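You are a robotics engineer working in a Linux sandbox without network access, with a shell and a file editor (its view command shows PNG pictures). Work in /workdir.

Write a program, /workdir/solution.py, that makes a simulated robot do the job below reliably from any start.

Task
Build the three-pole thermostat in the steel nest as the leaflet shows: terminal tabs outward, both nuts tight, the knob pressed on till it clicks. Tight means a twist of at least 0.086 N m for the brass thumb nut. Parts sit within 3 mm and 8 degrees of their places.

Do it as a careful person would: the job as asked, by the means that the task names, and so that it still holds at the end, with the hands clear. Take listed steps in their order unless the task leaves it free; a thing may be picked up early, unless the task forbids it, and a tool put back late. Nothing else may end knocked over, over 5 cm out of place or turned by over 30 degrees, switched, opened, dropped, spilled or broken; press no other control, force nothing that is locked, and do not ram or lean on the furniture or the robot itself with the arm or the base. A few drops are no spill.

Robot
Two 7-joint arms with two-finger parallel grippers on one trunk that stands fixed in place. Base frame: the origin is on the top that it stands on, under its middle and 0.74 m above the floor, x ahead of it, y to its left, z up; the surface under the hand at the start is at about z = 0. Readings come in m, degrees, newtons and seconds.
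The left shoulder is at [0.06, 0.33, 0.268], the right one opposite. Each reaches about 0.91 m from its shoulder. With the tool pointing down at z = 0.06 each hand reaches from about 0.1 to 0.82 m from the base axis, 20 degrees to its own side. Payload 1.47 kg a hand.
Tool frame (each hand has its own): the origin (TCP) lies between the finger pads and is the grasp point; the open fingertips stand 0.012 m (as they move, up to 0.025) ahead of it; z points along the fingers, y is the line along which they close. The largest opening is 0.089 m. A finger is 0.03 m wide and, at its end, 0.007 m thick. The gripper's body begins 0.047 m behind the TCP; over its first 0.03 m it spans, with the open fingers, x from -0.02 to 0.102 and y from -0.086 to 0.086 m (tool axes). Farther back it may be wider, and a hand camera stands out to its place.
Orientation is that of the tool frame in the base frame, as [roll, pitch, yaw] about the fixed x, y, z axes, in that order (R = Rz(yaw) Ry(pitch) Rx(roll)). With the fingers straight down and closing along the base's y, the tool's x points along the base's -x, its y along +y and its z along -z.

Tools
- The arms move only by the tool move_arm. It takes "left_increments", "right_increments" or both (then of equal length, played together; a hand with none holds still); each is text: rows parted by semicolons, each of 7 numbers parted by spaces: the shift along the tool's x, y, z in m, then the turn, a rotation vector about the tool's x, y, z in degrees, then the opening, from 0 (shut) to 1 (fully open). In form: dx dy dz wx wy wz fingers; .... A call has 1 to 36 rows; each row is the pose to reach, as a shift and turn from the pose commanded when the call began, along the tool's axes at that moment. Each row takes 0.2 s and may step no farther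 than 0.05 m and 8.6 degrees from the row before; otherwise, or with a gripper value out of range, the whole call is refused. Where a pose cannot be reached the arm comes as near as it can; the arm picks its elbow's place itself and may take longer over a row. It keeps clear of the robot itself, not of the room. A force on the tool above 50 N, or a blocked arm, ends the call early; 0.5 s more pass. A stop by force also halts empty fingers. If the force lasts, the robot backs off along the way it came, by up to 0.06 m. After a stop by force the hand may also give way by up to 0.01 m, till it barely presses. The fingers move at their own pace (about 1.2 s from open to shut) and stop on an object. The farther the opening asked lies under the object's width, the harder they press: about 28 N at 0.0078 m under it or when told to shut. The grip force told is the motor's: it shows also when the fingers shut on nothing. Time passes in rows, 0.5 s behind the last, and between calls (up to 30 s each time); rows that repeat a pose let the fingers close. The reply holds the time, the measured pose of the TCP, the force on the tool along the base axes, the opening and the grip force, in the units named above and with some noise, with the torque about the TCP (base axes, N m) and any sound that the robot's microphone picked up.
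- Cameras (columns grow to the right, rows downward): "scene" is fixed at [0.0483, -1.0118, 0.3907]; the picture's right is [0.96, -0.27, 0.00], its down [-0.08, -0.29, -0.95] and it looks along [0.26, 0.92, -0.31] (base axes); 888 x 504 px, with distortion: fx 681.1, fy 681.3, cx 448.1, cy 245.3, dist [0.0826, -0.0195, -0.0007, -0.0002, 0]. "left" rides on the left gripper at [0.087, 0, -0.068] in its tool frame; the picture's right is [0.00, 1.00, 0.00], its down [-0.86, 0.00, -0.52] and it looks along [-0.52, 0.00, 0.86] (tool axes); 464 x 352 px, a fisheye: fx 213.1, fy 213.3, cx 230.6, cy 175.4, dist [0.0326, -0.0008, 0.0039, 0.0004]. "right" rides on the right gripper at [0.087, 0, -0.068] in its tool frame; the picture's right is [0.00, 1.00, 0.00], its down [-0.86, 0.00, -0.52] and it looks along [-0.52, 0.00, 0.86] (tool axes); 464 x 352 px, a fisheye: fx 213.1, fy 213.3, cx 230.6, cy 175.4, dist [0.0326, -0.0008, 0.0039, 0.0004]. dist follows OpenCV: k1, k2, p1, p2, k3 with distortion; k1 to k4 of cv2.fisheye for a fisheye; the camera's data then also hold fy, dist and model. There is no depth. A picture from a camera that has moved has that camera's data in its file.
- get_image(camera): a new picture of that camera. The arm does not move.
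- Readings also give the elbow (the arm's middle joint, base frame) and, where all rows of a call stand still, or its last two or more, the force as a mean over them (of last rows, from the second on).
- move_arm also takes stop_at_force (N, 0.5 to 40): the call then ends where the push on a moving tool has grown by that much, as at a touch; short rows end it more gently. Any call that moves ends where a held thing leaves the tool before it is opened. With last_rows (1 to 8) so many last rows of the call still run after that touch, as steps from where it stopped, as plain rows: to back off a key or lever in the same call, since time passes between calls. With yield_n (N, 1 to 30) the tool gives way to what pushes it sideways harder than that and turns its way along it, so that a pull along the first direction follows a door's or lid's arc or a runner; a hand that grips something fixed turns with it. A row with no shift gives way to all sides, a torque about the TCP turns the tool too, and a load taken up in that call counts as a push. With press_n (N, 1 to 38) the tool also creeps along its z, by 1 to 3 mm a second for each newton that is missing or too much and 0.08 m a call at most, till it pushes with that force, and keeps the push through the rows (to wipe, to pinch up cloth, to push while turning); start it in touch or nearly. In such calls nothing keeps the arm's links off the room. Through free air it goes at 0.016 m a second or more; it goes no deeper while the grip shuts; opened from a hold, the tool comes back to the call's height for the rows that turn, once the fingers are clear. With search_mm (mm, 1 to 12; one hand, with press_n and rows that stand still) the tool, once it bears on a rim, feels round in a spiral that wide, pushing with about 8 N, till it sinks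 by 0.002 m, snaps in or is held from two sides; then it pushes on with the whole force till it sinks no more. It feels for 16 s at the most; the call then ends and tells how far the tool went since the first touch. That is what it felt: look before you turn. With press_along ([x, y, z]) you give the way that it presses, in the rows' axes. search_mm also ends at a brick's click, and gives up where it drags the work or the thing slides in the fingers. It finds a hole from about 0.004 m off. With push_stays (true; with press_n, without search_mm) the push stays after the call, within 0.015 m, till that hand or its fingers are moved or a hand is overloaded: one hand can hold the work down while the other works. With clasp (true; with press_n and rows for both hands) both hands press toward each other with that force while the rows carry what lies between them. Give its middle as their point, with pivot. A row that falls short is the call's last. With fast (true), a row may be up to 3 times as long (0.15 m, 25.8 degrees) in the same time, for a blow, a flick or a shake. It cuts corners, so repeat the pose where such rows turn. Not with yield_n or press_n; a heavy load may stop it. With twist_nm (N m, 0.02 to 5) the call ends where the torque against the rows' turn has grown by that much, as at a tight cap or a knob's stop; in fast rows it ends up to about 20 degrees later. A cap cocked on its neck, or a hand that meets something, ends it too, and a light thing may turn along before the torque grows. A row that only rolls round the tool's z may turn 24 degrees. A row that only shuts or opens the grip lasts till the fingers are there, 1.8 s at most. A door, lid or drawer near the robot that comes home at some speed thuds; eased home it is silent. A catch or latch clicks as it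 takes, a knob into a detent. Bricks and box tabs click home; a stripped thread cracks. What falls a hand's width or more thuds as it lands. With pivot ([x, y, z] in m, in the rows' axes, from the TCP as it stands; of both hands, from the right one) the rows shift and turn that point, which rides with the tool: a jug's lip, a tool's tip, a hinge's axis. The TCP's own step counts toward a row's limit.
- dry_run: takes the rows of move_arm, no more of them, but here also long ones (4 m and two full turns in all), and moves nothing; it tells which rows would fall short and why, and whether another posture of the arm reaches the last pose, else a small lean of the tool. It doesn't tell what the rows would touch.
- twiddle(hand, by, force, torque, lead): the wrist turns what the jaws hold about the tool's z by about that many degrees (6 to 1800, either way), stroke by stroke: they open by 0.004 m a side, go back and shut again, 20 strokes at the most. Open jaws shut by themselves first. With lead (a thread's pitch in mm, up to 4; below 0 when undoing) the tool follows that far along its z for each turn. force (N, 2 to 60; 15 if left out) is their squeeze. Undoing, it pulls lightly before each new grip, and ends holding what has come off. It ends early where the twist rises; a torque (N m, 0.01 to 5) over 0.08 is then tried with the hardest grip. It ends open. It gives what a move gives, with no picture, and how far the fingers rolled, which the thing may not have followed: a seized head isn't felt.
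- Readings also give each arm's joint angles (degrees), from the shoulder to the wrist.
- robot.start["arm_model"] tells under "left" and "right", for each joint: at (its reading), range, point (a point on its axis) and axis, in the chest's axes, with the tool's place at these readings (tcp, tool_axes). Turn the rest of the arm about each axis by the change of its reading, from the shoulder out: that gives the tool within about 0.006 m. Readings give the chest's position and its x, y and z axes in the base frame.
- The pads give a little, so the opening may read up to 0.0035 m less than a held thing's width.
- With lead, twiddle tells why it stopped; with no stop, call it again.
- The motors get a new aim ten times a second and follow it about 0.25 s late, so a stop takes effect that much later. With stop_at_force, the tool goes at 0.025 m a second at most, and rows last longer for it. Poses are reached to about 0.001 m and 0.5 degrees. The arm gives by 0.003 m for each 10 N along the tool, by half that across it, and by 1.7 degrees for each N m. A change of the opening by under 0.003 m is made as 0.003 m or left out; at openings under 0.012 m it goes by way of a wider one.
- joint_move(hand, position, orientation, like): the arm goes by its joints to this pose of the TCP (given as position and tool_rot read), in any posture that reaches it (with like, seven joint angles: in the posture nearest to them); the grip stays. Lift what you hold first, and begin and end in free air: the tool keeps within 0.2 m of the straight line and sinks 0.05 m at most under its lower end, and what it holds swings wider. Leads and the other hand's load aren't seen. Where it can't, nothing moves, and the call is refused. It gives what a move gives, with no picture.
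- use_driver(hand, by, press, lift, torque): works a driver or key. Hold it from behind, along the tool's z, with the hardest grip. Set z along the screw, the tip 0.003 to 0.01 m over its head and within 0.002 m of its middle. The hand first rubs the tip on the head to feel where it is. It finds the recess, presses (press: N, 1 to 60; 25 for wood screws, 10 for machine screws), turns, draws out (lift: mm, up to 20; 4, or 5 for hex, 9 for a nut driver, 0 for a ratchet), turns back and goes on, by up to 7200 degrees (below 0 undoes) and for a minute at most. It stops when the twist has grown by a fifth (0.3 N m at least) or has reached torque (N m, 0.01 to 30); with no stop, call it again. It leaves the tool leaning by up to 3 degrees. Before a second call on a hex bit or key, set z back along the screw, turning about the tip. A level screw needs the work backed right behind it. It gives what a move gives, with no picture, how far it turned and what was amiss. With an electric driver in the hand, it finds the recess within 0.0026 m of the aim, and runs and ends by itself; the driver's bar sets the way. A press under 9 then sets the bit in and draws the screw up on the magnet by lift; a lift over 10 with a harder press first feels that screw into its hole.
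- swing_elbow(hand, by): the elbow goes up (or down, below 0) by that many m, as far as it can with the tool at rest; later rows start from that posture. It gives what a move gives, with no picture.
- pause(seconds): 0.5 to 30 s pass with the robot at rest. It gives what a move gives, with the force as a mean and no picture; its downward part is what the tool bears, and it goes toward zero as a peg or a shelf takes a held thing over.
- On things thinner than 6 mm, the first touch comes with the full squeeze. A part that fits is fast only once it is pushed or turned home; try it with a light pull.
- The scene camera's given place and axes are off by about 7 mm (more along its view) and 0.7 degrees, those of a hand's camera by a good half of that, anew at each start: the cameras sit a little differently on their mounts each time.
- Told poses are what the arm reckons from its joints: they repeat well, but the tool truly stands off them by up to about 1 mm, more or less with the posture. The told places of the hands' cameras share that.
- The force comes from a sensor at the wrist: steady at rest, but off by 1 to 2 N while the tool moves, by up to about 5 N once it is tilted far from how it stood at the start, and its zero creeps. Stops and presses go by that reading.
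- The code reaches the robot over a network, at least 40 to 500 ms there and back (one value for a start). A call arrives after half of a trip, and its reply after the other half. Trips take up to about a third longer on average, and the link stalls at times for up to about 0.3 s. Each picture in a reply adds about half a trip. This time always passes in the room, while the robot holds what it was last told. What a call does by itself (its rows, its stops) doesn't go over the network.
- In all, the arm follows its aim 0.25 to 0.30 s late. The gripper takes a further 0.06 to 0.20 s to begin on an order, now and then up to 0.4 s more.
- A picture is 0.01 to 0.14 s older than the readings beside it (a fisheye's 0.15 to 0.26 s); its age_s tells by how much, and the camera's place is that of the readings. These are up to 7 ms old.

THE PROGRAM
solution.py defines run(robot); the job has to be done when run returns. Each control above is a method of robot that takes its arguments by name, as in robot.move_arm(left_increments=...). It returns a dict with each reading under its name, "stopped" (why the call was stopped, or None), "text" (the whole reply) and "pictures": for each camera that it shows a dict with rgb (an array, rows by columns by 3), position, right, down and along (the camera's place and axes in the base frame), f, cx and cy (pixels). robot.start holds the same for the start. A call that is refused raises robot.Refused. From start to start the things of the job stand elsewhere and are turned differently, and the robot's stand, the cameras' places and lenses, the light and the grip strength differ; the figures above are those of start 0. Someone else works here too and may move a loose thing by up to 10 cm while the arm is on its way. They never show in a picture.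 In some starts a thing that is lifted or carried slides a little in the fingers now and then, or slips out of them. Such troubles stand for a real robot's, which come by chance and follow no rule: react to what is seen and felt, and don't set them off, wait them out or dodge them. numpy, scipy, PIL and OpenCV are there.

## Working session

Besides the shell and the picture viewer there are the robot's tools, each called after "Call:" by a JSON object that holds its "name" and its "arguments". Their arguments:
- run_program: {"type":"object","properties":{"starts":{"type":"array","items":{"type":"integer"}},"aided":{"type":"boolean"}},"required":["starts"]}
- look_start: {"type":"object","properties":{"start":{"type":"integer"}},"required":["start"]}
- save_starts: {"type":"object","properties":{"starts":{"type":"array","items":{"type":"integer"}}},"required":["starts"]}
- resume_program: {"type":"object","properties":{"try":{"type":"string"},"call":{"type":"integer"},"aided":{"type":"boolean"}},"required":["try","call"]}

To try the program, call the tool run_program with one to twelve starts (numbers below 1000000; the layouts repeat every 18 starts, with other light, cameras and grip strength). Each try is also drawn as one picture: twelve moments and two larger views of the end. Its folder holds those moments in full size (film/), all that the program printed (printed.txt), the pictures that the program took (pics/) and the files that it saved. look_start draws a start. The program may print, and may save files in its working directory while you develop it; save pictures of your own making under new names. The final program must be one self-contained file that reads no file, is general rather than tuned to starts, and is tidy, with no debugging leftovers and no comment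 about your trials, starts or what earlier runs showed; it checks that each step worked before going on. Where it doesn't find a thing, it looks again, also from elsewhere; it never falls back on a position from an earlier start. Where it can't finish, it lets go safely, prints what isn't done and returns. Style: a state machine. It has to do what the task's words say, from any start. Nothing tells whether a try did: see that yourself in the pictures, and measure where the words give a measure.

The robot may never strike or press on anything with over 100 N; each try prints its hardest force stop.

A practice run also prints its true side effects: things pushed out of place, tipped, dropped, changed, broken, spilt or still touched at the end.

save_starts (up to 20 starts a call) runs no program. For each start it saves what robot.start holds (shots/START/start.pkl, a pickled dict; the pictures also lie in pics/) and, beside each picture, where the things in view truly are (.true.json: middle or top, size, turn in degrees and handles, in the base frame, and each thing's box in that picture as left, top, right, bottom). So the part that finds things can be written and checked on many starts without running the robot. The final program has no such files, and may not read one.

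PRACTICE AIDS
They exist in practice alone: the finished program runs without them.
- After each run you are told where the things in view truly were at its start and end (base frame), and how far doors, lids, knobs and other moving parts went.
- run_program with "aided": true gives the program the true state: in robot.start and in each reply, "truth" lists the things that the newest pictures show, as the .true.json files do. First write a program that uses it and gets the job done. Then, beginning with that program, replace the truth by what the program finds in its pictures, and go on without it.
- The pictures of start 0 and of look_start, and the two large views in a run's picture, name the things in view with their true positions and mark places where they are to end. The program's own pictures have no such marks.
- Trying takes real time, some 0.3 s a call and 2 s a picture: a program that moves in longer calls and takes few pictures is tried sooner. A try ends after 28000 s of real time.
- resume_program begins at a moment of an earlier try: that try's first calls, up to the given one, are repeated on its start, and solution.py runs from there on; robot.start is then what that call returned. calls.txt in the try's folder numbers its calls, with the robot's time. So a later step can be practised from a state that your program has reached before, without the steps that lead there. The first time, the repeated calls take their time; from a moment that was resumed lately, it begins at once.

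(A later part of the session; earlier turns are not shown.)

```bash
cd /workdir/dev; cat job.py
```

```text
from bench import *
from collections import Counter

MOST_TRIES = {"orient": 5, "search": 36, "approach": 20, "align": 14, "insert": 7, "check": 8, "tighten": 4, "click": 4,
              "inspect": 16, "recover": 12}
HOVER = 12.0
PECKING_RADII = (1.1, 1.8, 0.8, 2.4)
NUT_TORQUE, NUT_LEVEL, THREAD_PITCH, LEAST_RUN, LONGEST_RUN = 0.14, 5.5, 0.8, 1950, 3300
KNOB_PUSHES = (12, 21, 29, 36, 42, 47)


class Job:
    """The state machine: each state is a method that returns the next one."""

    def __init__(self, robot):
        self.link = Link(robot)
        self.arms = [Arm(self.link, name) for name in ("left", "right")]
        self.bench, self.todo, self.tries = Bench(self.arms), list(STEPS), Counter()
        self.overviews = [(arm, arm.view_of(arm.first_picture)) for arm in self.arms]
        self.uncalibrated, self.arm, self.plan = list(self.arms), self.arms[0], None
        self.hints, self.offset, self.seat, self.source = [], frame(), frame(), frame()
        self.mishaps, self.given_up = 0, False

    def run(self, state):
        while state:
            self.tries[state.__name__] += 1
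            if self.tries[state.__name__] > MOST_TRIES.get(state.__name__, np.inf):
                state = self.report if self.given_up else self.give_up
            log("==", state.__name__, self.todo[0].name if self.todo else "")  #dev
            DEV["state"] = state.__name__  #dev
            try:
                state = state()
            except Trouble as trouble:
                print(f"{state.__name__}: {trouble}")
                log("TROUBLE", trouble)  #dev
                state = self.recover

    @property
    def step(self):
        return self.todo[0]

    def park(self, arm):
        if not arm.parked:
            self.bench.space(arm, travelling=True).travel(arm.chain.forward(arm.rest), FULL_OPENING)
            arm.parked = True

    def bring(self, arm, goal, opening):
        """Clear the other arm away and take this one to the goal."""
        self.park(self.bench.other(arm))
        self.arm = arm
        self.bench.shunned.append((arm, goal))
        self.bench.space(arm, travelling=True).travel(goal, opening)
        self.bench.shunned.pop()

    def orient(self):
        """Find the nest and the leaflet, whose side tells which way round the thermostat is built."""
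        views = [view for _, view in self.overviews]
        nest = find_nest(views)
        layout = nest and find_leaflet(views, nest)
        if layout:
            self.bench.lay_out(*layout)
            return self.calibrate
        for arm in self.arms:
            arm.turn_wrist(-40 * np.sign(arm.rest[6]))
            self.overviews.append((arm, arm.look()))
        return self.orient

    def calibrate(self):
        """Measure a camera's mount from the fingers' outline against the bright nest."""
        bench, nest = self.bench, self.bench.nest
        arm = min(self.uncalibrated, key=lambda arm: np.linalg.norm(arm.pose[:3, 3] - nest.place))
        self.bring(arm, bench.over_nest(arm, 250), FULL_OPENING)
        view, mount = arm.look(), arm.mount
        if len(self.uncalibrated) == 2:
            seen = (find_nest([view]) or nest).pose
            nest.pose = seen @ frame(yaw=180 * (apart(seen, nest.pose)[1] > 90))
            bench.take_in(arm, view)
        self.bring(arm, bench.over_nest(arm, 50), FULL_OPENING)
        bench.shunned.append((arm, arm.aim))
        close_view = arm.calibrate(nest.solids)
        views = [view for owner, view in self.overviews if owner is arm] + [view, close_view]
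        for view in views:
            view.pose = view.tool @ arm.mount
        found = fit(views[-2:], NEST.solids, nest.pose, (5, 5, 0.01, 0.01, 0.01, 2))
        log("nest", to_twist(inv(nest.pose) @ found.pose), found.quality)  #dev
        if found.quality < 0.5:
            arm.mount = mount
            raise Trouble("the nest is not where it was seen")
        nest.pose = found.pose
        if len(self.uncalibrated) == 2:
            bench.loose = []
        for view in views[:-1]:
            bench.take_in(arm, view)
        self.uncalibrated.remove(arm)
        bench.shunned.clear()
        return self.calibrate if self.uncalibrated else self.choose

    def choose(self):
        """Plan how to fetch the next part."""
        if self.given_up or not self.todo:
            return self.withdraw
        bench = self.bench
        log(show(bench.loose))  #dev
        if is_near(bench.nest.place, bench.suspects, NEST_RADIUS):
            return self.inspect
        crowding = [thing for thing in bench.parts if bench.from_nest(thing.place) < NEST_RADIUS
                    and (thing.fallen or thing.kind in (BRACKET, NUT, KNOB))]
        due = [thing for thing in bench.parts if thing.kind is self.step.kind]
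        self.plan = bench.plan(self.step, crowding) or bench.plan(self.step, due)
        return self.approach if self.plan else self.inspect if bench.suspects else self.search

    def search(self):
        """Look at the nearest stretch of the bench that has not been seen well."""
        bench = self.bench
        self.hints = self.hints or bench.expect(self.step.kind)
        spot, height = bench.next_spot(self.hints)
        viewpoint = bench.viewpoint(spot, height, 7.0 * self.tries["search"])
        log("search", spot, height, viewpoint is not None)  #dev
        if viewpoint:
            self.bring(*viewpoint, FULL_OPENING)
            view = self.arm.look()
            bench.take_in(self.arm, view)
            bench.add_suspects(self.arm, view, self.step.kind)
            bench.suspects.sort(key=lambda place: -min(np.linalg.norm(place - hint) for hint in self.hints))
            log("suspects", np.round(bench.suspects).tolist())  #dev
        return self.choose

    def inspect(self):
        """Look at a doubtful place from three sides, to learn what is there and how it lies."""
        bench, spot, views = self.bench, self.bench.suspects.pop(), []
        while len(views) < 3 and (viewpoint := bench.close_up(spot, [view.eye for view in views])):
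            self.bring(*viewpoint, FULL_OPENING)
            views.append(self.arm.look())
            bench.take_in(self.arm, views[-1])
        bench.study(spot, self.step.kind, views)
        return self.choose

    def doubt(self, thing):
        """Have the place of a thing inspected next."""
        self.bench.suspects.append(np.array([*thing.middle[:2], max(0, thing.cloud[:, 2].min())]))
        return self.inspect

    def approach(self):
        """Hover over the part and look at it from near by."""
        plan, arm, bench = self.plan, self.plan.arm, self.bench
        tool = plan.thing.pose @ plan.hold
        rise = max(plan.thing.cloud[:, 2].max() + 25, 52) - lowest(placed(hand_volume(plan.opening), tool))
        log("plan", arm.name, show([plan.thing]), plan.grip and plan.grip[1:], plan.opening, "cost", plan.cost, plan.turn, to_twist(plan.goal), "leans", *[np.degrees(np.arctan2(T[2, 0], -T[2, 2])).round() for T in (tool, plan.goal @ plan.hold)])  #dev
        self.bring(arm, drawn_back(tool, rise), plan.opening)
        if plan.thing.fallen:
            self.source = plan.goal
            if not bench.still_lies(plan.thing, arm.look()):
                return self.doubt(plan.thing)
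            return self.grasp if plan.grip else self.drag
        thing = bench.take_in(arm, arm.look(), plan.thing)
        log("shown", show([thing] if thing else []), thing and getattr(thing, "info", None))  #dev
        if not thing:
            self.hints = [plan.thing.place, *(self.hints or bench.expect(self.step.kind))]
            bench.forget(plan.thing.place, 130)
            return self.doubt(plan.thing) if is_near(plan.thing.place, [place for _, place in bench.upsets], 25) else self.choose
        if not bench.is_clear(thing):
            return self.doubt(thing)
        self.plan, self.source = bench.plan(self.step, [thing]), thing.pose
        if not self.plan:
            return self.choose
        distance, angle = apart(thing.pose @ self.plan.hold, tool)
        if self.plan.arm is not arm or distance > 12 or angle > 20:
            return self.approach
        return self.grasp if self.plan.grip else self.drag

    def miss(self, kind, place):
        """Note that a part has gone astray near this place."""
        self.bench.upset(kind, place * (1, 1, 0))
        self.hints = []

    def drag(self):
        """Draw a part out of a place that is too cramped to grip it there."""
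        plan, arm = self.plan, self.arm
        arm.feel(raised(plan.thing.pose @ plan.hold, -3), 3, step=3)
        arm.follow(line(arm.aim, frame(plan.goal[:3, 3] - plan.thing.place) @ arm.aim, 2.5), press_n=3)
        arm.aim = arm.pose
        arm.go(raised(arm.aim, 50))
        self.bench.take_away(plan.thing)
        self.miss(plan.thing.kind, plan.thing.place)
        return self.doubt(Thing(plan.thing.kind, plan.goal))

    def grasp(self):
        plan, arm = self.plan, self.arm
        tool = plan.thing.pose @ plan.hold
        arm.opening = plan.opening
        arm.go(drawn_back(tool, max(0, (arm.aim - tool)[2, 3])))
        arm.go(drawn_back(tool, max(4, plan.thing.cloud[:, 2].max() + 4 - lowest(placed(hand_volume(plan.opening), tool)))))
        blocked = arm.feel(tool, 9, step=3) and apart(arm.pose, tool)[0] > 2.5
        if not blocked:
            arm.grip(0)
        log("width", arm.width, "tool off", to_twist(inv(tool) @ arm.pose))  #dev
        if blocked or abs(arm.width - plan.grip.width + 0.5) > 2.5:
            self.bench.shunned.append((arm, tool))
            self.bench.take_away(plan.thing)
            self.miss(plan.thing.kind, plan.thing.place)
            raise Trouble(f"the fingers did not get hold of the {plan.thing.kind.name}")
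        aside = (inv(arm.pose) @ plan.thing.pose - inv(plan.hold))[:3, 3] * (1, 0, 1)
        arm.load = Thing(plan.thing.kind, frame(aside) @ inv(plan.hold))
        self.bench.take_away(plan.thing)
        self.mishaps = 0
        return self.carry

    def locate_load(self, view):
        arm = self.arm
        held = find_load(view, arm.load, arm.width, solids_of(self.bench.assembly + self.bench.loose))
        log("held", to_twist(inv(view.tool) @ held.pose @ inv(arm.load.pose)), held.quality, held.count)  #dev
        if held.quality > 0.35:
            arm.load.pose = inv(view.tool) @ held.pose

    def carry(self):
        arm, plan = self.arm, self.plan
        self.bring(arm, raised(plan.goal @ inv(arm.load.pose), 50 if plan.turn is None else self.step.entry + HOVER), 0)
        self.make_sure_of_load()
        return self.set_down if plan.turn is None else self.align

    def make_sure_of_load(self):
        if self.arm.width < self.plan.grip.width - 4:
            raise Trouble(f"the {self.arm.load.kind.name} has left the fingers")

    def locate_seat(self, view, part_pose):
        base = self.bench.fitted(self.step.base)[0]
        self.offset = self.bench.register(view, base, placed(self.step.kind.solids, part_pose))
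        self.seat = self.offset @ base.pose @ self.step.seat @ frame(yaw=self.plan.turn)

    def align(self):
        """See how the part sits in the fingers and where its seat is, and bring the one over the other."""
        arm, step = self.arm, self.step
        view = arm.look()
        self.make_sure_of_load()
        self.locate_load(view)
        self.locate_seat(view, view.tool @ arm.load.pose)
        error = to_twist(inv(self.seat) @ view.tool @ arm.load.pose)
        log("correction", error)  #dev
        if np.linalg.norm(error[:2]) < 2.5 and np.linalg.norm(error[3:]) < 2:
            return self.insert
        arm.go(raised(self.seat @ inv(arm.load.pose), step.entry + HOVER))
        return self.align

    def height_of_load(self):
        return (inv(self.seat) @ self.arm.pose @ self.arm.load.pose)[2, 3]

    def touch(self, aside):
        """Lift the part a little and lower it, shifted aside, till it bears; returns its height over the seat."""
        arm, height = self.arm, self.height_of_load()
        tool, lift = self.seat @ inv(arm.load.pose) @ frame(aside), np.clip(self.step.entry + HOVER - height, 0, 5)
        arm.move([raised(arm.aim, lift), raised(tool, height + lift)])
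        lifted = self.height_of_load() - height  #dev
        arm.feel(raised(tool, -10), 6)
        first = self.height_of_load()  #dev
        height = (inv(self.seat) @ arm.press(8) @ arm.load.pose)[2, 3]
        log("touch", aside[:2], "lift %.1f: %.1f %.1f %.1f" % (lifted, first, height, self.height_of_load()), "off", (inv(self.seat) @ arm.pose @ arm.load.pose)[:2, 3], "F", arm.force)  #dev
        self.make_sure_of_load()
        return height

    def insert(self):
        """Lower the part into its seat; while it lands on the rim, try again a little to each side."""
        arm, step, attempt = self.arm, self.step, self.tries["insert"] - 1
        self.link.sounds.clear()
        if step.kind in (TERMINAL, BRIDGE, NUT):
            slide = self.touch(3 * (-1) ** attempt * Y) - step.entry
            arm.load.pose = frame(slide * Z) @ arm.load.pose
        ring = rot(Z, np.array([0, 120, 240, 60, 180, 300]) + 30 * attempt) @ X * PECKING_RADII[attempt % 4]
        for aside in (np.zeros(3), *ring):
            if self.touch(aside) < step.short + min(3.0, (step.entry - step.short) / 2):
                return self.tighten if step.kind is NUT else self.release
        arm.go(raised(arm.aim, step.entry + HOVER - self.height_of_load()))
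        if attempt == 2:
            return self.put_aside
        return self.align

    def turn_nut(self, way, **options):
        """Twiddle one way till something stops it; returns what that was and how far the fingers rolled.
        Each run begins at a level where the fingers clear the bracket and still reach a nut that is right down."""
        arm, grip, stopped, rolled = self.arm, self.step.grip, None, 0.0
        level = self.bench.seat(self.step)[2, 3] + NUT_LEVEL + fingertip(grip.width)
        while not stopped and rolled < LONGEST_RUN:
            arm.grip(grip.width + self.step.release)
            arm.aim = arm.pose
            arm.go(raised(arm.aim, level - arm.aim[2, 3]))
            log("level", arm.pose[2, 3] - level)  #dev
            stopped = arm.use("twiddle", by=1800 * way, lead=THREAD_PITCH * way, **options)
            rolled += max(abs(self.link.latest.get("fingers rolled", 0)), 100)
        arm.opening = arm.width
        log("rolled", rolled)  #dev
        return stopped or "", rolled

    def tighten(self):
        """Run the nut down its thread till the wrist feels the torque; undo one that binds or does not take."""
        arm, plan = self.arm, self.plan
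        arm.load = None
        stopped, rolled = self.turn_nut(1, torque=NUT_TORQUE)
        if "torque" in stopped and rolled > LEAST_RUN:
            return self.release
        if "come off" not in self.turn_nut(-1)[0]:
            return self.tighten
        arm.grip(0)
        if arm.feel(raised(arm.aim, HOVER + 2), 4):
            return self.tighten
        arm.load = Thing(NUT, inv(plan.hold))
        self.plan = plan._replace(turn=plan.turn + yaw_of(inv(self.seat) @ arm.pose @ arm.load.pose))
        return self.turn_over if "torque" not in stopped and self.bench.is_upset(self.source[:3, 3]) else self.align

    def turn_over(self):
        """A nut that has fallen and does not take lies on its other face, which looks the same."""
        self.arm.load.pose, self.source = self.arm.load.pose @ OTHER_FACE, self.source @ OTHER_FACE
        self.plan = self.plan._replace(goal=self.plan.goal @ OTHER_FACE, hold=inv(self.arm.load.pose))
        return self.put_aside

    def release(self):
        arm, step = self.arm, self.step
        arm.grip(self.plan.grip.width + step.release)
        arm.load = None
        arm.go(raised(arm.aim, step.kind.height - self.plan.grip.tip + 12))
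        return self.click if step.kind is KNOB else self.check

    def click(self):
        """Press on the knob with shut fingers, harder and harder, till it snaps home."""
        arm = self.arm
        top = self.seat @ self.plan.hold
        top[:3, 3] = apply(self.seat, (0, 0, KNOB.height + fingertip(0)))
        arm.opening = 0
        arm.go(raised(top, 12))
        arm.grip(0)
        zero = arm.force
        arm.feel(raised(top, -6), 4)
        for push in KNOB_PUSHES:
            force = arm.force - zero
            shift = frame((force[0] / 3.5, force[1] / 3.5, (force[2] - push - 3 * self.tries["click"] + 3) / 2.6))
            if self.link.heard("snap") or arm.follow(line(arm.aim, shift @ arm.aim, 1.5) + [shift @ arm.aim] * 2):
                break
            log("push", push, arm.force - zero, (arm.pose - top)[:3, 3])  #dev
        arm.go(raised(arm.aim, 45))
        arm.opening = 60
        arm.go(raised(top, 18))
        return self.check if self.link.heard("snap") else self.click

    def check(self):
        """See that the part sits in its seat; in doubt look again from elsewhere, then take it up anew."""
        arm, step, bench = self.arm, self.step, self.bench
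        view = arm.look()
        self.locate_seat(view, self.seat)
        others = placed(solids_of(bench.assembly), self.offset)
        found = max((fit([view], step.kind.solids, raised(self.seat, height), (0.4, 0.4, 2, 1, 1, 2), others,
                         reaches=(5, 3, 2, 2)) for height in (0, 3, 6)), key=lambda found: found.quality)
        log("seated", to_twist(inv(self.seat) @ found.pose), found.quality, found.count)  #dev
        if found.quality > 0.45 and abs((inv(self.seat) @ found.pose)[2, 3]) < min(3.2, 0.55 * step.entry):
            return self.go_on
        log("NOT SEATED")  #dev
        if self.tries["check"] % 2 or step.kind in (NUT, KNOB):
            arm.go(raised(arm.aim, max(10, 118 - arm.aim[2, 3])))
            arm.turn_wrist(-35 * np.sign(arm.joints[6]))
            return self.check
        if found.quality < 0.45:
            self.miss(step.kind, self.seat[:3, 3])
            raise Trouble(f"the {step.kind.name} is not in its seat")
        self.plan = self.plan._replace(thing=Thing(step.kind, found.pose), opening=self.plan.grip.width + step.release)
        return self.grasp

    def go_on(self):
        """Count the part to the assembly and turn to the next step."""
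        step, bench = self.todo.pop(0), self.bench
        bench.assembly.append(Thing(step.kind, bench.seat(step)))
        bench.shunned.clear()
        bench.suspects.clear()
        self.tries.clear()
        self.hints = []
        return self.choose

    def put_aside(self):
        """Change the plan so that the held part goes to a free place, or else back to where it was taken."""
        self.bench.shunned.append((self.arm, self.plan.goal @ self.plan.hold))
        goal = next(self.bench.free_places(self.plan, self.source[:3, :3]), self.source)
        self.plan = self.plan._replace(goal=goal, turn=None)
        return self.carry

    def set_down(self):
        """Put the part on a free place, to be taken anew."""
        arm, plan = self.arm, self.plan
        tool = plan.goal @ inv(arm.load.pose)
        arm.feel(raised(tool, HOVER + 3), 6, step=5)
        arm.feel(raised(tool, -5), 5)
        if (arm.pose - tool)[2, 3] > 9 and self.mishaps < 5:
            raise Trouble(f"the place for the {arm.load.kind.name} is not free")
        arm.grip(plan.opening)
        thing, arm.load = Thing(arm.load.kind, plan.goal), None
        thing.fallen = thing.kind.settled([thing.pose])[0] > 6
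        if not thing.fallen:
            thing.pose = frame(thing.place * (1, 1, 0) + Z * thing.cloud[:, 2].min(), yaw_of(thing.pose))
        if plan.thing.fallen or thing.fallen:
            self.miss(thing.kind, thing.place)
        self.bench.loose.append(thing)
        return self.doubt(thing) if thing.fallen else self.choose

    def recover(self):
        """With a part in the fingers try again, then put it aside, then put it down; else let go and survey."""
        arm = self.arm
        if arm.load and arm.width > self.plan.grip.width - 4:
            self.mishaps += 1
            arm.grip(0)
            if self.mishaps < 5:
                arm.go(raised(arm.aim, max(0, 110 - arm.aim[2, 3])))
                return self.carry if self.mishaps == 1 else self.put_aside
            held = arm.aim @ arm.load.pose
            self.plan = self.plan._replace(goal=arm.load.kind.resting(held[:3, 3] * (1, 1, 0), held[:3, :3]))
            return self.set_down
        if arm.load:
            self.miss(arm.load.kind, arm.pose[:3, 3])
            self.bench.shunned.clear()
            arm.load = None
        arm.grip(arm.width + 5)
        arm.go(raised(arm.aim, max(10, 150 - arm.aim[2, 3])))
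        arm.grip(FULL_OPENING)
        if self.given_up or not self.todo:
            return self.withdraw
        if self.uncalibrated:
            return self.calibrate if self.bench.assembly else self.orient
        return self.survey

    def survey(self):
        """Look at what has happened. The capsule only lies in its seat, so a falling part may have knocked it out."""
        bench, view = self.bench, self.arm.look()
        over_nest = bench.from_nest(view.tool[:3, 3]) < NEST_RADIUS
        if over_nest and bench.assembly[-1].kind is CAPSULE and not bench.stays_seated(view):
            self.miss(CAPSULE, bench.assembly.pop().place)
            self.todo.insert(0, step_for(CAPSULE))
        bench.take_in(self.arm, view)
        bench.add_suspects(self.arm, view, self.step.kind)
        log("suspects", np.round(bench.suspects).tolist())  #dev
        return self.choose

    def give_up(self):
        self.given_up, self.mishaps = True, 1
        self.tries = Counter(recover=6)
        return self.recover

    def withdraw(self):
        if self.bench.assembly:
            self.park(self.arm)
        return self.report

    def report(self):
        print("Not done: " + ", ".join(step.name for step in self.todo) if self.todo else "The thermostat is built.")


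def run(robot):
    DEV["file"] = open("log.txt", "w")  #dev
    job = Job(robot)
    DEV["job"] = job  #dev
    job.run(job.orient)
```

```bash
cd /workdir/dev; cat bench.py
```

```text
from steps import *
from itertools import islice
from scipy.spatial import KDTree

CLEAR, UPSET_RADIUS, NEST_RADIUS, DRAG = 0.85, 200.0, 85.0, 28.0

Plan = namedtuple("Plan", "cost arm thing grip hold opening goal turn")
Plan.__doc__ = """How a thing is taken ('hold' is the tool's pose in its frame) and the pose that it is brought to.
'turn' is its yaw in its seat, or None if the goal is a place on the mat. Without a grip the thing is dragged."""


def is_near(places, others, distance):
    """Whether the place, or each of the places, lies within the distance of any of the others."""
    offsets = places[..., None, :2] - np.reshape(others, (-1, 3))[:, :2]
    return np.any(np.linalg.norm(offsets, axis=-1) < distance, axis=-1)


def reach_of(view):
    return min(500.0, 2.0 * view.eye[2])


def leaflet_probes():
    """The leaflet's lower margin and the mat before it and beside its corners."""
    slope, x = np.array([0, np.cos(np.radians(55)), np.sin(np.radians(55))]), np.linspace(-1, 1, 24)
    groups = [(np.outer(200 * x, X) + 9 * slope, PAPER, 1), (np.outer(200 * x, X) - 9 * Y, MAT, 1)]
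    for side in SIDES:
        groups += [(np.outer(201 * side + 3 * x, X) + np.outer(12 + 6 * x, slope), PAPER, 0.4),
                   (np.outer(221 * side + 4 * x, X) + np.outer(-1 + 0 * x, Y), MAT, 0.4)]
    return Probes(groups)


def find_nest(views):
    found = []
    for view in views:
        scan = Scan(view, [])
        found += [scan.examine(NEST, pose, []) for pose in scan.candidates(NEST, [], 800)]
    return max((thing for thing in found if thing.score > SURE), key=lambda thing: thing.score, default=None)


def find_leaflet(views, nest):
    """The nest's pose with its y toward the leaflet, and the leaflet's pose; None if that is not seen."""
    probes, scans, best = leaflet_probes(), [Scan(view, []) for view in views], (0, None)
    places = np.array(list(product(np.arange(-180, 181, 6), np.arange(140, 301, 5), [0])), float)
    for scan in scans:
        scan.likeness[PAPER] = scan.likeness[[PAPER, MATERIALS.index("steel"), MATERIALS.index("silver")]].max(0)
    for half_turn, yaw in product((0, 180), (-5, -2.5, 0, 2.5, 5)):
        turned = nest.pose @ frame(yaw=half_turn)
        points = apply(turned, places[:, None] + probes.points @ rot(Z, yaw).T)
        scores = np.array([probes.score(*scan.read(points, probes.material)) for scan in scans])
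        totals = scores.sum(0) * (scores.max(0) > CLEAR)
        if totals.max() > best[0]:
            best = totals.max(), (turned, turned @ frame(places[np.argmax(totals)], yaw))
    log("leaflet", best[0], best[1] and to_twist(inv(best[1][0]) @ best[1][1]))  #dev
    return best[1]


def find_load(view, load, width, others):
    """Where the held thing is; it may have slid down in the fingers."""
    about, slack = view.tool @ frame((0, 0, fingertip(width) - 3)), (0.3, 0.3, 2, 0.2, 0.7, 0.5)
    fits = {slide: fit([view], load.kind.solids, raised(view.tool @ load.pose, -slide), slack, others, about, (6, 4, 3, 2, 2))
            for slide in (0, 4, 8)}
    return fits[max(fits, key=lambda slide: fits[slide].quality - 0.02 * slide)]


class Bench:
    """What is known of the bench: the furniture, the assembly so far and the loose things."""

    def __init__(self, arms):
        self.arms, self.assembly, self.loose = arms, [], []
        self.furniture, self.furniture_cloud = [], np.zeros((0, 3))
        self.furnish(mast_model())
        self.spots, self.seen_from = np.zeros((0, 3)), np.zeros(0)
        self.shunned, self.upsets, self.suspects, self.inspected = [], [], [], []

    def furnish(self, solids):
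        self.furniture += solids
        self.furniture_cloud = surface(self.furniture, 18.0)

    def lay_out(self, nest_pose, leaflet_pose):
        """Take in where the nest and the furniture stand, and list the spots where a part might lie."""
        self.assembly = [Thing(NEST, nest_pose)]
        self.furnish(placed(leaflet_model(), leaflet_pose) + placed(board_model(), nest_pose))
        spots = apply(nest_pose, list(product(np.arange(-600, 601, 40), np.arange(-400, 401, 40), [8])))
        reach = np.min([np.linalg.norm((spots - arm.chain.shoulder)[:, :2], axis=1) for arm in self.arms], axis=0)
        free = gaps(self.fixed_solids, spots, 30) > 14
        self.spots = spots[free & (reach < 880) & (spots[:, 0] > -30)]
        self.seen_from = np.full(len(self.spots), np.inf)
        for arm in self.arms:
            arm.rest, arm.parked = self.resting_posture(arm), False

    def resting_posture(self, arm):
        """A posture in which the arm waits, drawn in and away from the nest."""
        shoulder, options = arm.chain.shoulder, []
        space = Space(arm, self.nest.cloud, self.furniture_cloud, self.other(arm).chain.shoulder[None])
        for outward, turn, height in product(range(-30, 51, 10), (0, 90, -90), (300, 370)):
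            bearing = outward * np.sign(shoulder[1])
            tool = pointing_down(shoulder * (1, 1, 0) + 280 * rot(Z, bearing) @ X + height * Z, bearing + turn)
            cost, joints = space.cost(tool, FULL_OPENING, 0)
            x, y, _ = apply(inv(self.nest.pose), tool[:3, 3])
            cost += abs(turn) / 30 + height / 20 - outward / 3 + max(0, 400 - np.hypot(x, y)) / 3
            options.append((cost if y < 340 else np.inf, joints))
        cost, joints = min(options, key=lambda option: option[0])
        return joints if np.isfinite(cost) else arm.joints

    @property
    def nest(self):
        return self.assembly[0]

    @property
    def fixed_solids(self):
        return self.furniture + solids_of(self.assembly) + [solid for arm in self.arms for solid in arm.column]

    @property
    def trays(self):
        return [thing for thing in self.loose if thing.kind in TRAYS]

    @property
    def parts(self):
        return [thing for thing in self.loose if thing.kind in PARTS]

    @property
    def wanted(self):
        return [kind for kind in PARTS if len(self.fitted(kind)) < kind.count]

    def fitted(self, kind):
        return [thing for thing in self.assembly if thing.kind is kind]

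    def other(self, arm):
        return self.arms[1 - self.arms.index(arm)]

    def space(self, arm, without=(), travelling=False):
        """The room for an arm to work in while the other rests, or to travel in now, clear above the assembly."""
        clouds, other = [thing.cloud for thing in self.assembly + self.loose if thing not in without], self.other(arm)
        if travelling:
            top = max(thing.cloud[:, 2].max() for thing in self.assembly)
            clouds.append(surface(placed([box("unknown", span(110), span(110), (0, top))], self.nest.pose), 9.0))
        limbs = surface(other.solids(other.joints if travelling else other.rest), 25.0)
        return Space(arm, np.concatenate(clouds), self.furniture_cloud, limbs, 8.0 * travelling)

    def seat(self, step):
        """Where the step's part is to sit, also if what takes it is still to come."""
        bases = self.fitted(step.base)
        return (bases[0].pose if bases else self.seat(step_for(step.base))) @ step.seat

    def from_nest(self, places):
        return np.linalg.norm((places - self.nest.place)[..., :2], axis=-1)

    def take_away(self, taken):
        """Strike a thing off the list, and whatever else was thought to lie in its place."""
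        self.loose = self.trays + [thing for thing in self.parts if gaps(taken.solids, thing.cloud, 5).min() > 0]

    def forget(self, place, radius):
        """Count the spots round a place as not yet seen."""
        self.seen_from[is_near(self.spots, [place], radius)] = np.inf

    def upset(self, kind, place):
        """Note that a part may have fallen near this place."""
        self.upsets.append((kind, place))
        self.inspected = [other for other in self.inspected if not is_near(other, [place], UPSET_RADIUS)]

    def is_upset(self, places):
        return is_near(places, [place for _, place in self.upsets], UPSET_RADIUS)

    def is_clear(self, thing):
        """Whether a part has been seen well enough to be sure how it lies."""
        return thing.score > CLEAR or thing.fallen or not self.is_upset(thing.place) or is_near(thing.place, self.inspected, 6)

    def expect(self, kind):
        """The places where a missing part is likeliest; the spots round them count as not yet seen."""
        upsets = [place for other, place in self.upsets if other is kind]
        homes = [tray.place for tray in self.trays if tray.kind.solids[0].material == kind.home]
        for place in upsets + homes:
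            self.forget(place, UPSET_RADIUS if upsets else 90)
        return upsets + homes or [self.nest.place]

    def in_the_way(self, arm, view):
        other = self.other(arm)
        return other.solids(other.joints) + (placed(arm.load.solids, view.tool) if arm.load else [])

    def take_in(self, arm, view, expected=None):
        """Bring the list of loose things up to date with a view; returns the expected one as it shows there."""
        self.loose = [thing for thing in self.loose if thing is not expected]
        fallen = [thing for thing in self.loose if thing.fallen]
        scan, reach = Scan(view, self.fixed_solids + self.in_the_way(arm, view) + solids_of(fallen)), reach_of(view)
        seen = np.all([scan.shows(self.spots + 22 * offset, reach) for offset in (X, Y, -X, -Y)], axis=0)
        self.seen_from[seen] = np.minimum(self.seen_from, np.linalg.norm(self.spots - view.eye, axis=1))[seen]
        self.merge(scan, TRAYS, [], reach)
        scan.cover([solid for tray in self.trays for solid in tray.solids[1:]])
        self.loose = self.trays + [thing for thing in self.parts if thing.kind in self.wanted]
        found = self.merge(scan, self.wanted, self.trays, reach)
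        return expected and self.find_again(scan, expected, found)

    def find_again(self, scan, expected, found):
        for thing in found:
            if np.linalg.norm(thing.place - expected.place) < 0.5 * expected.kind.radius + 10:
                return thing if thing.kind is expected.kind else None
        thing = scan.examine(expected.kind, expected.pose, self.trays)
        log("second look", show([thing]), thing.info)  #dev
        if thing.score < 0.8 * SURE:
            return None
        self.loose.append(thing)
        return thing

    def add_suspects(self, arm, view, kind):
        """List whatever looks like a fallen part of this kind and is not known as something else."""
        known = [thing for thing in self.parts if self.is_clear(thing)]
        scan = Scan(view, self.furniture + self.in_the_way(arm, view) + solids_of(known))
        for place in scan.patches(kind, self.trays + self.assembly, reach_of(view)):
            listed = self.inspected + self.suspects + [thing.middle for thing in known]
            if self.is_upset(place) and not is_near(place, listed, 0.5 * kind.radius + 5):
                self.suspects.append(place)

    def study(self, spot, kind, views):
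        """Replace what was thought to lie at the spot by what the views show there: this kind or one like it."""
        replaced = [thing for thing in self.parts if is_near(thing.middle, [spot], 6 if self.is_clear(thing) else 14)]
        self.loose = [thing for thing in self.loose if thing not in replaced]
        others, supports = solids_of(self.parts), self.trays + self.assembly
        kinds = [other for other in self.wanted if other.solids[0].material == kind.solids[0].material]
        thing = views and find_anyhow([Scan(view, others) for view in views], kinds, spot, supports, others + solids_of(supports))
        log("studied", spot, len(views), thing and (show([thing]), tilt_of(thing.pose).round(), thing.middle))  #dev
        if not thing or thing.score < 0.55 or gaps(solids_of(self.assembly), thing.middle[None], 5)[0] < 1:
            self.inspected.append(spot)
            self.loose += [thing for thing in replaced if thing.score > 0.75 and not thing.fallen]
            return
        if thing.kind is NUT and any(old.fallen and old.pose[:3, 2] @ thing.pose[:3, 2] < 0 for old in replaced):
            thing.pose = thing.pose @ OTHER_FACE
        floor = floor_under(thing.place[None], self.trays)[0][0]
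        thing.fallen, thing.pixel = tilt_of(thing.pose) > 7 or thing.place[2] > floor + 3, 0.7
        if not thing.fallen:
            thing.pose = frame((*thing.middle[:2], floor), yaw_of(thing.pose))
        self.take_away(thing)
        self.loose.append(thing)
        self.inspected.append(thing.place)

    def stays_seated(self, view):
        """Whether the view shows the part fitted last in its seat."""
        last = self.assembly[-1]
        return fit([view], last.kind.solids, last.pose, (2, 2, 1, 1, 1, 2), solids_of(self.assembly[:-1])).quality > 0.3

    def still_lies(self, thing, view):
        """Whether the view shows the fallen thing in its place, which is then corrected."""
        others = solids_of([other for other in self.loose + self.assembly if other is not thing])
        found = fit([view], thing.kind.solids, thing.pose, (1, 1, 0.01, 0.01, 0.01, 1), others, reaches=(4, 3, 2, 2))
        log("lies", to_twist(inv(frame(thing.place)) @ found.pose @ inv(thing.pose) @ frame(thing.place)), found.quality, found.count)  #dev
        thing.pose = found.pose
        return found.quality > 0.45 or found.count < 8

    def merge(self, scan, kinds, trays, reach):
        """Drop the things that the scan belies and add those that it shows anew or more finely."""
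        old = {thing: scan.colour(thing, trays) for thing in self.loose if thing.kind in kinds and not thing.fallen}
        belied = [thing for thing, colour in old.items() if colour < 0.33 and scan.shows(thing.cloud, reach).mean() > 0.7]
        self.loose = [thing for thing in self.loose if thing not in belied]
        found = scan.things(kinds, trays, reach, belied)
        for new in found:
            rivals = [thing for thing in self.loose if thing in old and (thing.kind is new.kind and new.kind in TRAYS or
                      gaps(thing.solids, new.cloud, 5).min() < 1)]
            if all(new.score > thing.score * (new.pixel / thing.pixel) ** 0.5 - 0.12 or old[thing] < 0.45 for thing in rivals):
                self.loose = [thing for thing in self.loose if thing not in rivals] + [new]
        return [thing for thing in found if thing in self.loose]

    def register(self, view, base, others):
        """How far off the assembly stands in this view; the base part's own play is taken up as well."""
        solids = solids_of(self.assembly)
        whole = fit([view], solids, frame(), (2, 2, 0.5, 0.15, 0.15, 1), others, frame(base.place))
        if whole.quality < 0.4:
            raise Trouble("the assembly does not look as it should")
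        rest = placed(solids_of([thing for thing in self.assembly if thing is not base]), whole.pose) + others
        part = fit([view], base.kind.solids, whole.pose @ base.pose, (0.3, 0.3, 0.1, 0.02, 0.02, 0.3), rest, reaches=(3, 2, 2))
        log("register", to_twist(inv(frame(base.place)) @ whole.pose @ frame(base.place)), whole.quality, whole.count, "base", to_twist(inv(whole.pose @ base.pose) @ part.pose), part.quality, part.count)  #dev
        if base is not self.nest:
            base.pose = inv(whole.pose) @ part.pose
        return whole.pose

    def next_spot(self, hints):
        """The spot nearest to the hints that has not been seen well, and a height to look at it from."""
        if not np.any(self.seen_from > 320):
            self.forget(self.nest.place, np.inf)
        closely = self.is_upset(self.spots) | np.all(self.seen_from <= 470)
        unseen = self.seen_from > np.where(closely, 320, 470)
        distance = np.min([np.linalg.norm(self.spots - hint, axis=1) for hint in hints], axis=0)
        nearest = np.argmin(np.where(unseen, distance, np.inf))
        self.seen_from[is_near(self.spots, [self.spots[nearest]], 60)] = 320
        return self.spots[nearest], 160 if closely[nearest] else 250

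    def over_nest(self, arm, height):
        """A pose over the empty nest, with the fingers closing along its length if they can."""
        space, options = self.space(arm), []
        for yaw in range(0, 360, 15):
            tool = self.nest.pose @ pointing_down(10 * rot(Z, yaw) @ X + height * Z, yaw)
            cost, joints = space.cost(tool, FULL_OPENING, 0)
            if np.isfinite(cost) and not self.is_shunned(arm, tool):
                options.append((cost + self.effort(arm, tool, joints) + abs(wrap(yaw - 90, 180)), tool))
        if not options:
            raise Trouble(f"the {arm.name} hand does not reach the nest")
        return min(options, key=lambda option: option[0])[1]

    def is_shunned(self, arm, tool):
        """Whether the arm has already failed at this pose."""
        return any(arm is other and np.linalg.norm((tool - pose)[:2, 3]) < 25 and apart(tool, pose)[1] < 12
                   for other, pose in self.shunned)

    def effort(self, arm, tool, joints):
        """The cost of getting an arm from where it is to a posture."""
        change = np.linalg.norm(tool[:2, 3] - arm.pose[:2, 3]) / 30 + apart(tool, arm.pose)[1] / 12
        crossing = max(0, -tool[1, 3] * np.sign(arm.chain.shoulder[1]) - 120) / 8
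        return min(change, 15) + abs(joints[6] - arm.joints[6]) / 30 + crossing + 15 * arm.parked

    def viewpoint(self, spot, height, turn=0.0):
        """An arm and a pose from which it sees the spot well, or None."""
        for leans in ((0,), (25, -20), (45,)):
            options = []
            for arm in self.arms:
                space = self.space(arm)
                for yaw, lean in product(np.arange(0, 360, 30.0) + turn, leans):
                    tool = pointing_down(spot, yaw, lean) @ frame((0, 0, -height))
                    cost, joints = space.cost(tool, FULL_OPENING, 0)
                    if np.isfinite(cost) and not self.is_shunned(arm, tool):
                        options.append((cost + self.effort(arm, tool, joints), arm, tool))
            if options:
                return min(options, key=lambda option: option[0])[1:]
        return None

    def close_up(self, spot, eyes):
        """An arm and a pose from which it sees the spot from near by and from another side than the eyes, or None."""
        options = []
        for arm in self.arms:
            space = self.space(arm)
            for yaw, lean, distance in product(range(0, 360, 20), (-20, 0), (65, 120)):
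                tool = pointing_down(spot + 5 * Z, yaw, lean) @ frame((0, 0, -distance))
                cost, joints = space.cost(tool, FULL_OPENING, 0)
                turn = min([120] + [abs(wrap(yaw - np.degrees(np.arctan2(*(eye - spot)[1::-1])))) for eye in eyes])
                if np.isfinite(cost) and turn > 30 and not self.is_shunned(arm, tool):
                    options.append((cost + 2 * self.effort(arm, tool, joints) + lean + distance - turn, arm, tool))
        return min(options, key=lambda option: option[0])[1:] if options else None

    def picks(self, thing, grips, leans):
        """All ways to take the thing, as plans that lack their goal."""
        for arm in self.arms:
            space = self.space(arm, without=[thing])
            for grip, lean in product(grips, leans):
                for yaw, (slack, extra) in product(grip.yaws, ((14, 0), (7, 15))):
                    hold, opening = tool_for(grip, yaw, lean), min(grip.width + slack, FULL_OPENING)
                    tool = thing.pose @ hold
                    if self.is_shunned(arm, tool) or lean and gaps(placed(hand_volume(opening), hold), thing.kind.cloud, 5).min() < 0.3:
                        continue
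                    cost, joints = space.cost(tool, opening, max(60, thing.kind.height + 25 - grip.tip))
                    if np.isfinite(cost):
                        cost += extra + abs(lean) + self.effort(arm, tool, joints)
                        yield Plan(cost, arm, thing, grip, hold, opening, None, None), joints, space

    def plan(self, step, things):
        """The best plan for one of the things: to its seat if that can be done, else to a handier place."""
        things = sorted(things, key=lambda thing: -thing.score)
        standing, fallen = ([thing for thing in things if thing.fallen == flag] for flag in (False, True))
        for plans in ((self.plan_to_seat(step, thing) for thing in standing if thing.kind is step.kind),
                      (self.plan_to_shift(step if thing.kind is step.kind else step_for(thing.kind), thing) for thing in standing[:3]),
                      map(self.plan_to_right, fallen), map(self.plan_to_drag, things[:3])):
            plans = [plan for plan in plans if plan]
            if plans:
                return min(plans, key=lambda plan: plan.cost - 60 * plan.thing.score)
        return None

    def plan_to_seat(self, step, thing):
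        """The easiest way to take the thing and seat it in the same grip, or None."""
        seat, plans = self.seat(step), []
        for turn in range(0, 360, step.kind.period or 90):
            grip = step.grip._replace(shift=step.grip.shift * np.cos(np.radians(turn)))
            for plan, joints, space in self.picks(thing, [grip], (0,)):
                yaw = turn if step.kind.period else turn + yaw_of(pointing_down(Z, 0) @ inv(plan.hold))
                goal = seat @ frame(yaw=yaw)
                cost, end = space.cost(raised(goal @ plan.hold, step.short + 1), grip.width + step.release, 80)
                if np.isfinite(cost) and not self.is_shunned(plan.arm, goal @ plan.hold):
                    cost += plan.cost + abs(end[6] - joints[6]) / 12 + 20 * (turn % 180 > 0)
                    plans.append(plan._replace(cost=cost, goal=goal, turn=yaw))
        return min(plans, key=lambda plan: plan.cost, default=None)

    def plan_to_shift(self, step, thing):
        """The easiest way to take the thing anyhow and put it where it can be taken properly, or None."""
        for leans in ((0,), (15, -15, 30, -30), (45, -42)):
            picks = [plan for plan, _, _ in self.picks(thing, [step.grip], leans)]
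            picks += [plan._replace(cost=plan.cost + 25) for plan, _, _ in self.picks(thing, SPARE_GRIPS[thing.kind], leans)]
            for plan in sorted(picks, key=lambda plan: plan.cost)[:4]:
                for goal in islice(self.free_places(plan, thing.pose[:3, :3]), 8):
                    loose, self.loose = self.loose, [other for other in self.loose if other is not thing]
                    onward, self.loose = self.plan_to_seat(step, Thing(thing.kind, goal)), loose
                    if onward:
                        return plan._replace(goal=goal)
        return None

    def plan_to_right(self, thing):
        """The easiest way to take a fallen thing and put it on the bare mat, upright if that can be done; or None."""
        spaces = [self.space(arm, without=[thing]) for arm in self.arms]
        floor = floor_under(thing.place[None], self.trays)[0][0]
        for slack in (9, 4):
            options = []
            for (cost, tool, width, rotation), space in product(pinches(thing, spaces[0].things, floor, slack), spaces):
                awkward, joints = space.cost(tool, width + slack, 50)
                if np.isfinite(awkward) and not self.is_shunned(space.arm, tool):
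                    cost += awkward / 2 + self.effort(space.arm, tool, joints)
                    grip, hold = Grip(ALL_ROUND, width, 0), inv(thing.pose) @ tool
                    options.append((Plan(cost, space.arm, thing, grip, hold, width + slack, None, None), rotation))
            for plan, rotation in sorted(options, key=lambda option: option[0].cost)[:20]:
                for goal in self.free_places(plan, rotation):
                    return plan._replace(goal=goal)
        return None

    def plan_to_drag(self, thing):
        """The easiest way to put the shut fingertips on the thing and draw it toward more room, or None."""
        heights, points = thing.cloud[:, 2], self.space(self.arms[0], without=[thing]).things
        top, tree = thing.cloud[heights > heights.max() - 1].mean(0), KDTree(points[points[:, 2] > heights.min() + 3, :2])
        ways = DRAG * rot(Z, np.arange(0, 360, 30.0)) @ X
        way, plans = ways[np.argmax(np.min([tree.query((top + k * ways)[:, :2])[0] / k for k in (0.5, 1)], axis=0))], []
        for arm in self.arms:
            space = self.space(arm, without=[thing] + [other for other in self.parts if other.fallen])
            for yaw, shift in product(range(0, 360, 15), (0, 12, -12, 17, -17)):
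                tool = pointing_down(top - Z, yaw) @ frame((shift, 0, -fingertip(0)))
                cost, joints = space.cost(tool, 0, 50)
                if np.isfinite(cost) and not self.is_shunned(arm, tool):
                    cost += space.cost(frame(way) @ tool, 0, 50)[0] + self.effort(arm, tool, joints) + abs(shift)
                    plans.append(Plan(cost, arm, thing, None, inv(thing.pose) @ tool, 0, frame(way) @ thing.pose, None))
        return min((plan for plan in plans if np.isfinite(plan.cost)), key=lambda plan: plan.cost, default=None)

    def free_places(self, plan, rotation):
        """Poses on the bare mat, the handiest first, in which the plan's grip can put its thing down."""
        kind, space = plan.thing.kind, self.space(plan.arm, without=[plan.thing])
        spots = self.spots[np.isfinite(self.seen_from)] * (1, 1, 0)
        obstacles = np.concatenate([space.things, surface(self.fixed_solids, 18.0)])
        room = KDTree(obstacles[obstacles[:, 2] < 250, :2]).query(spots[:, :2])[0] - kind.radius
        room[self.from_nest(spots) < 110 + kind.radius] = 0
        costs = np.linalg.norm(spots - plan.thing.place, axis=1) + self.from_nest(spots)
        costs += 3 * abs(np.linalg.norm((spots - plan.arm.chain.shoulder)[:, :2], axis=1) - 450) - 8 * np.minimum(room, 60)
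        for spot in spots[np.argsort(np.where(room > 25, costs, np.inf))[:min(8, np.sum(room > 25))]]:
            goals = [kind.resting(spot, rot(Z, turn) @ rotation) for turn in range(-135, 181, 45)]
            options = [(space.cost(goal @ plan.hold, plan.opening, 70)[0] + apart(goal, plan.thing.pose)[1] / 10, goal) for goal in goals]
            yield from (goal for cost, goal in sorted(options, key=lambda option: option[0])
                        if cost < 75 and not self.is_shunned(plan.arm, goal @ plan.hold))
```

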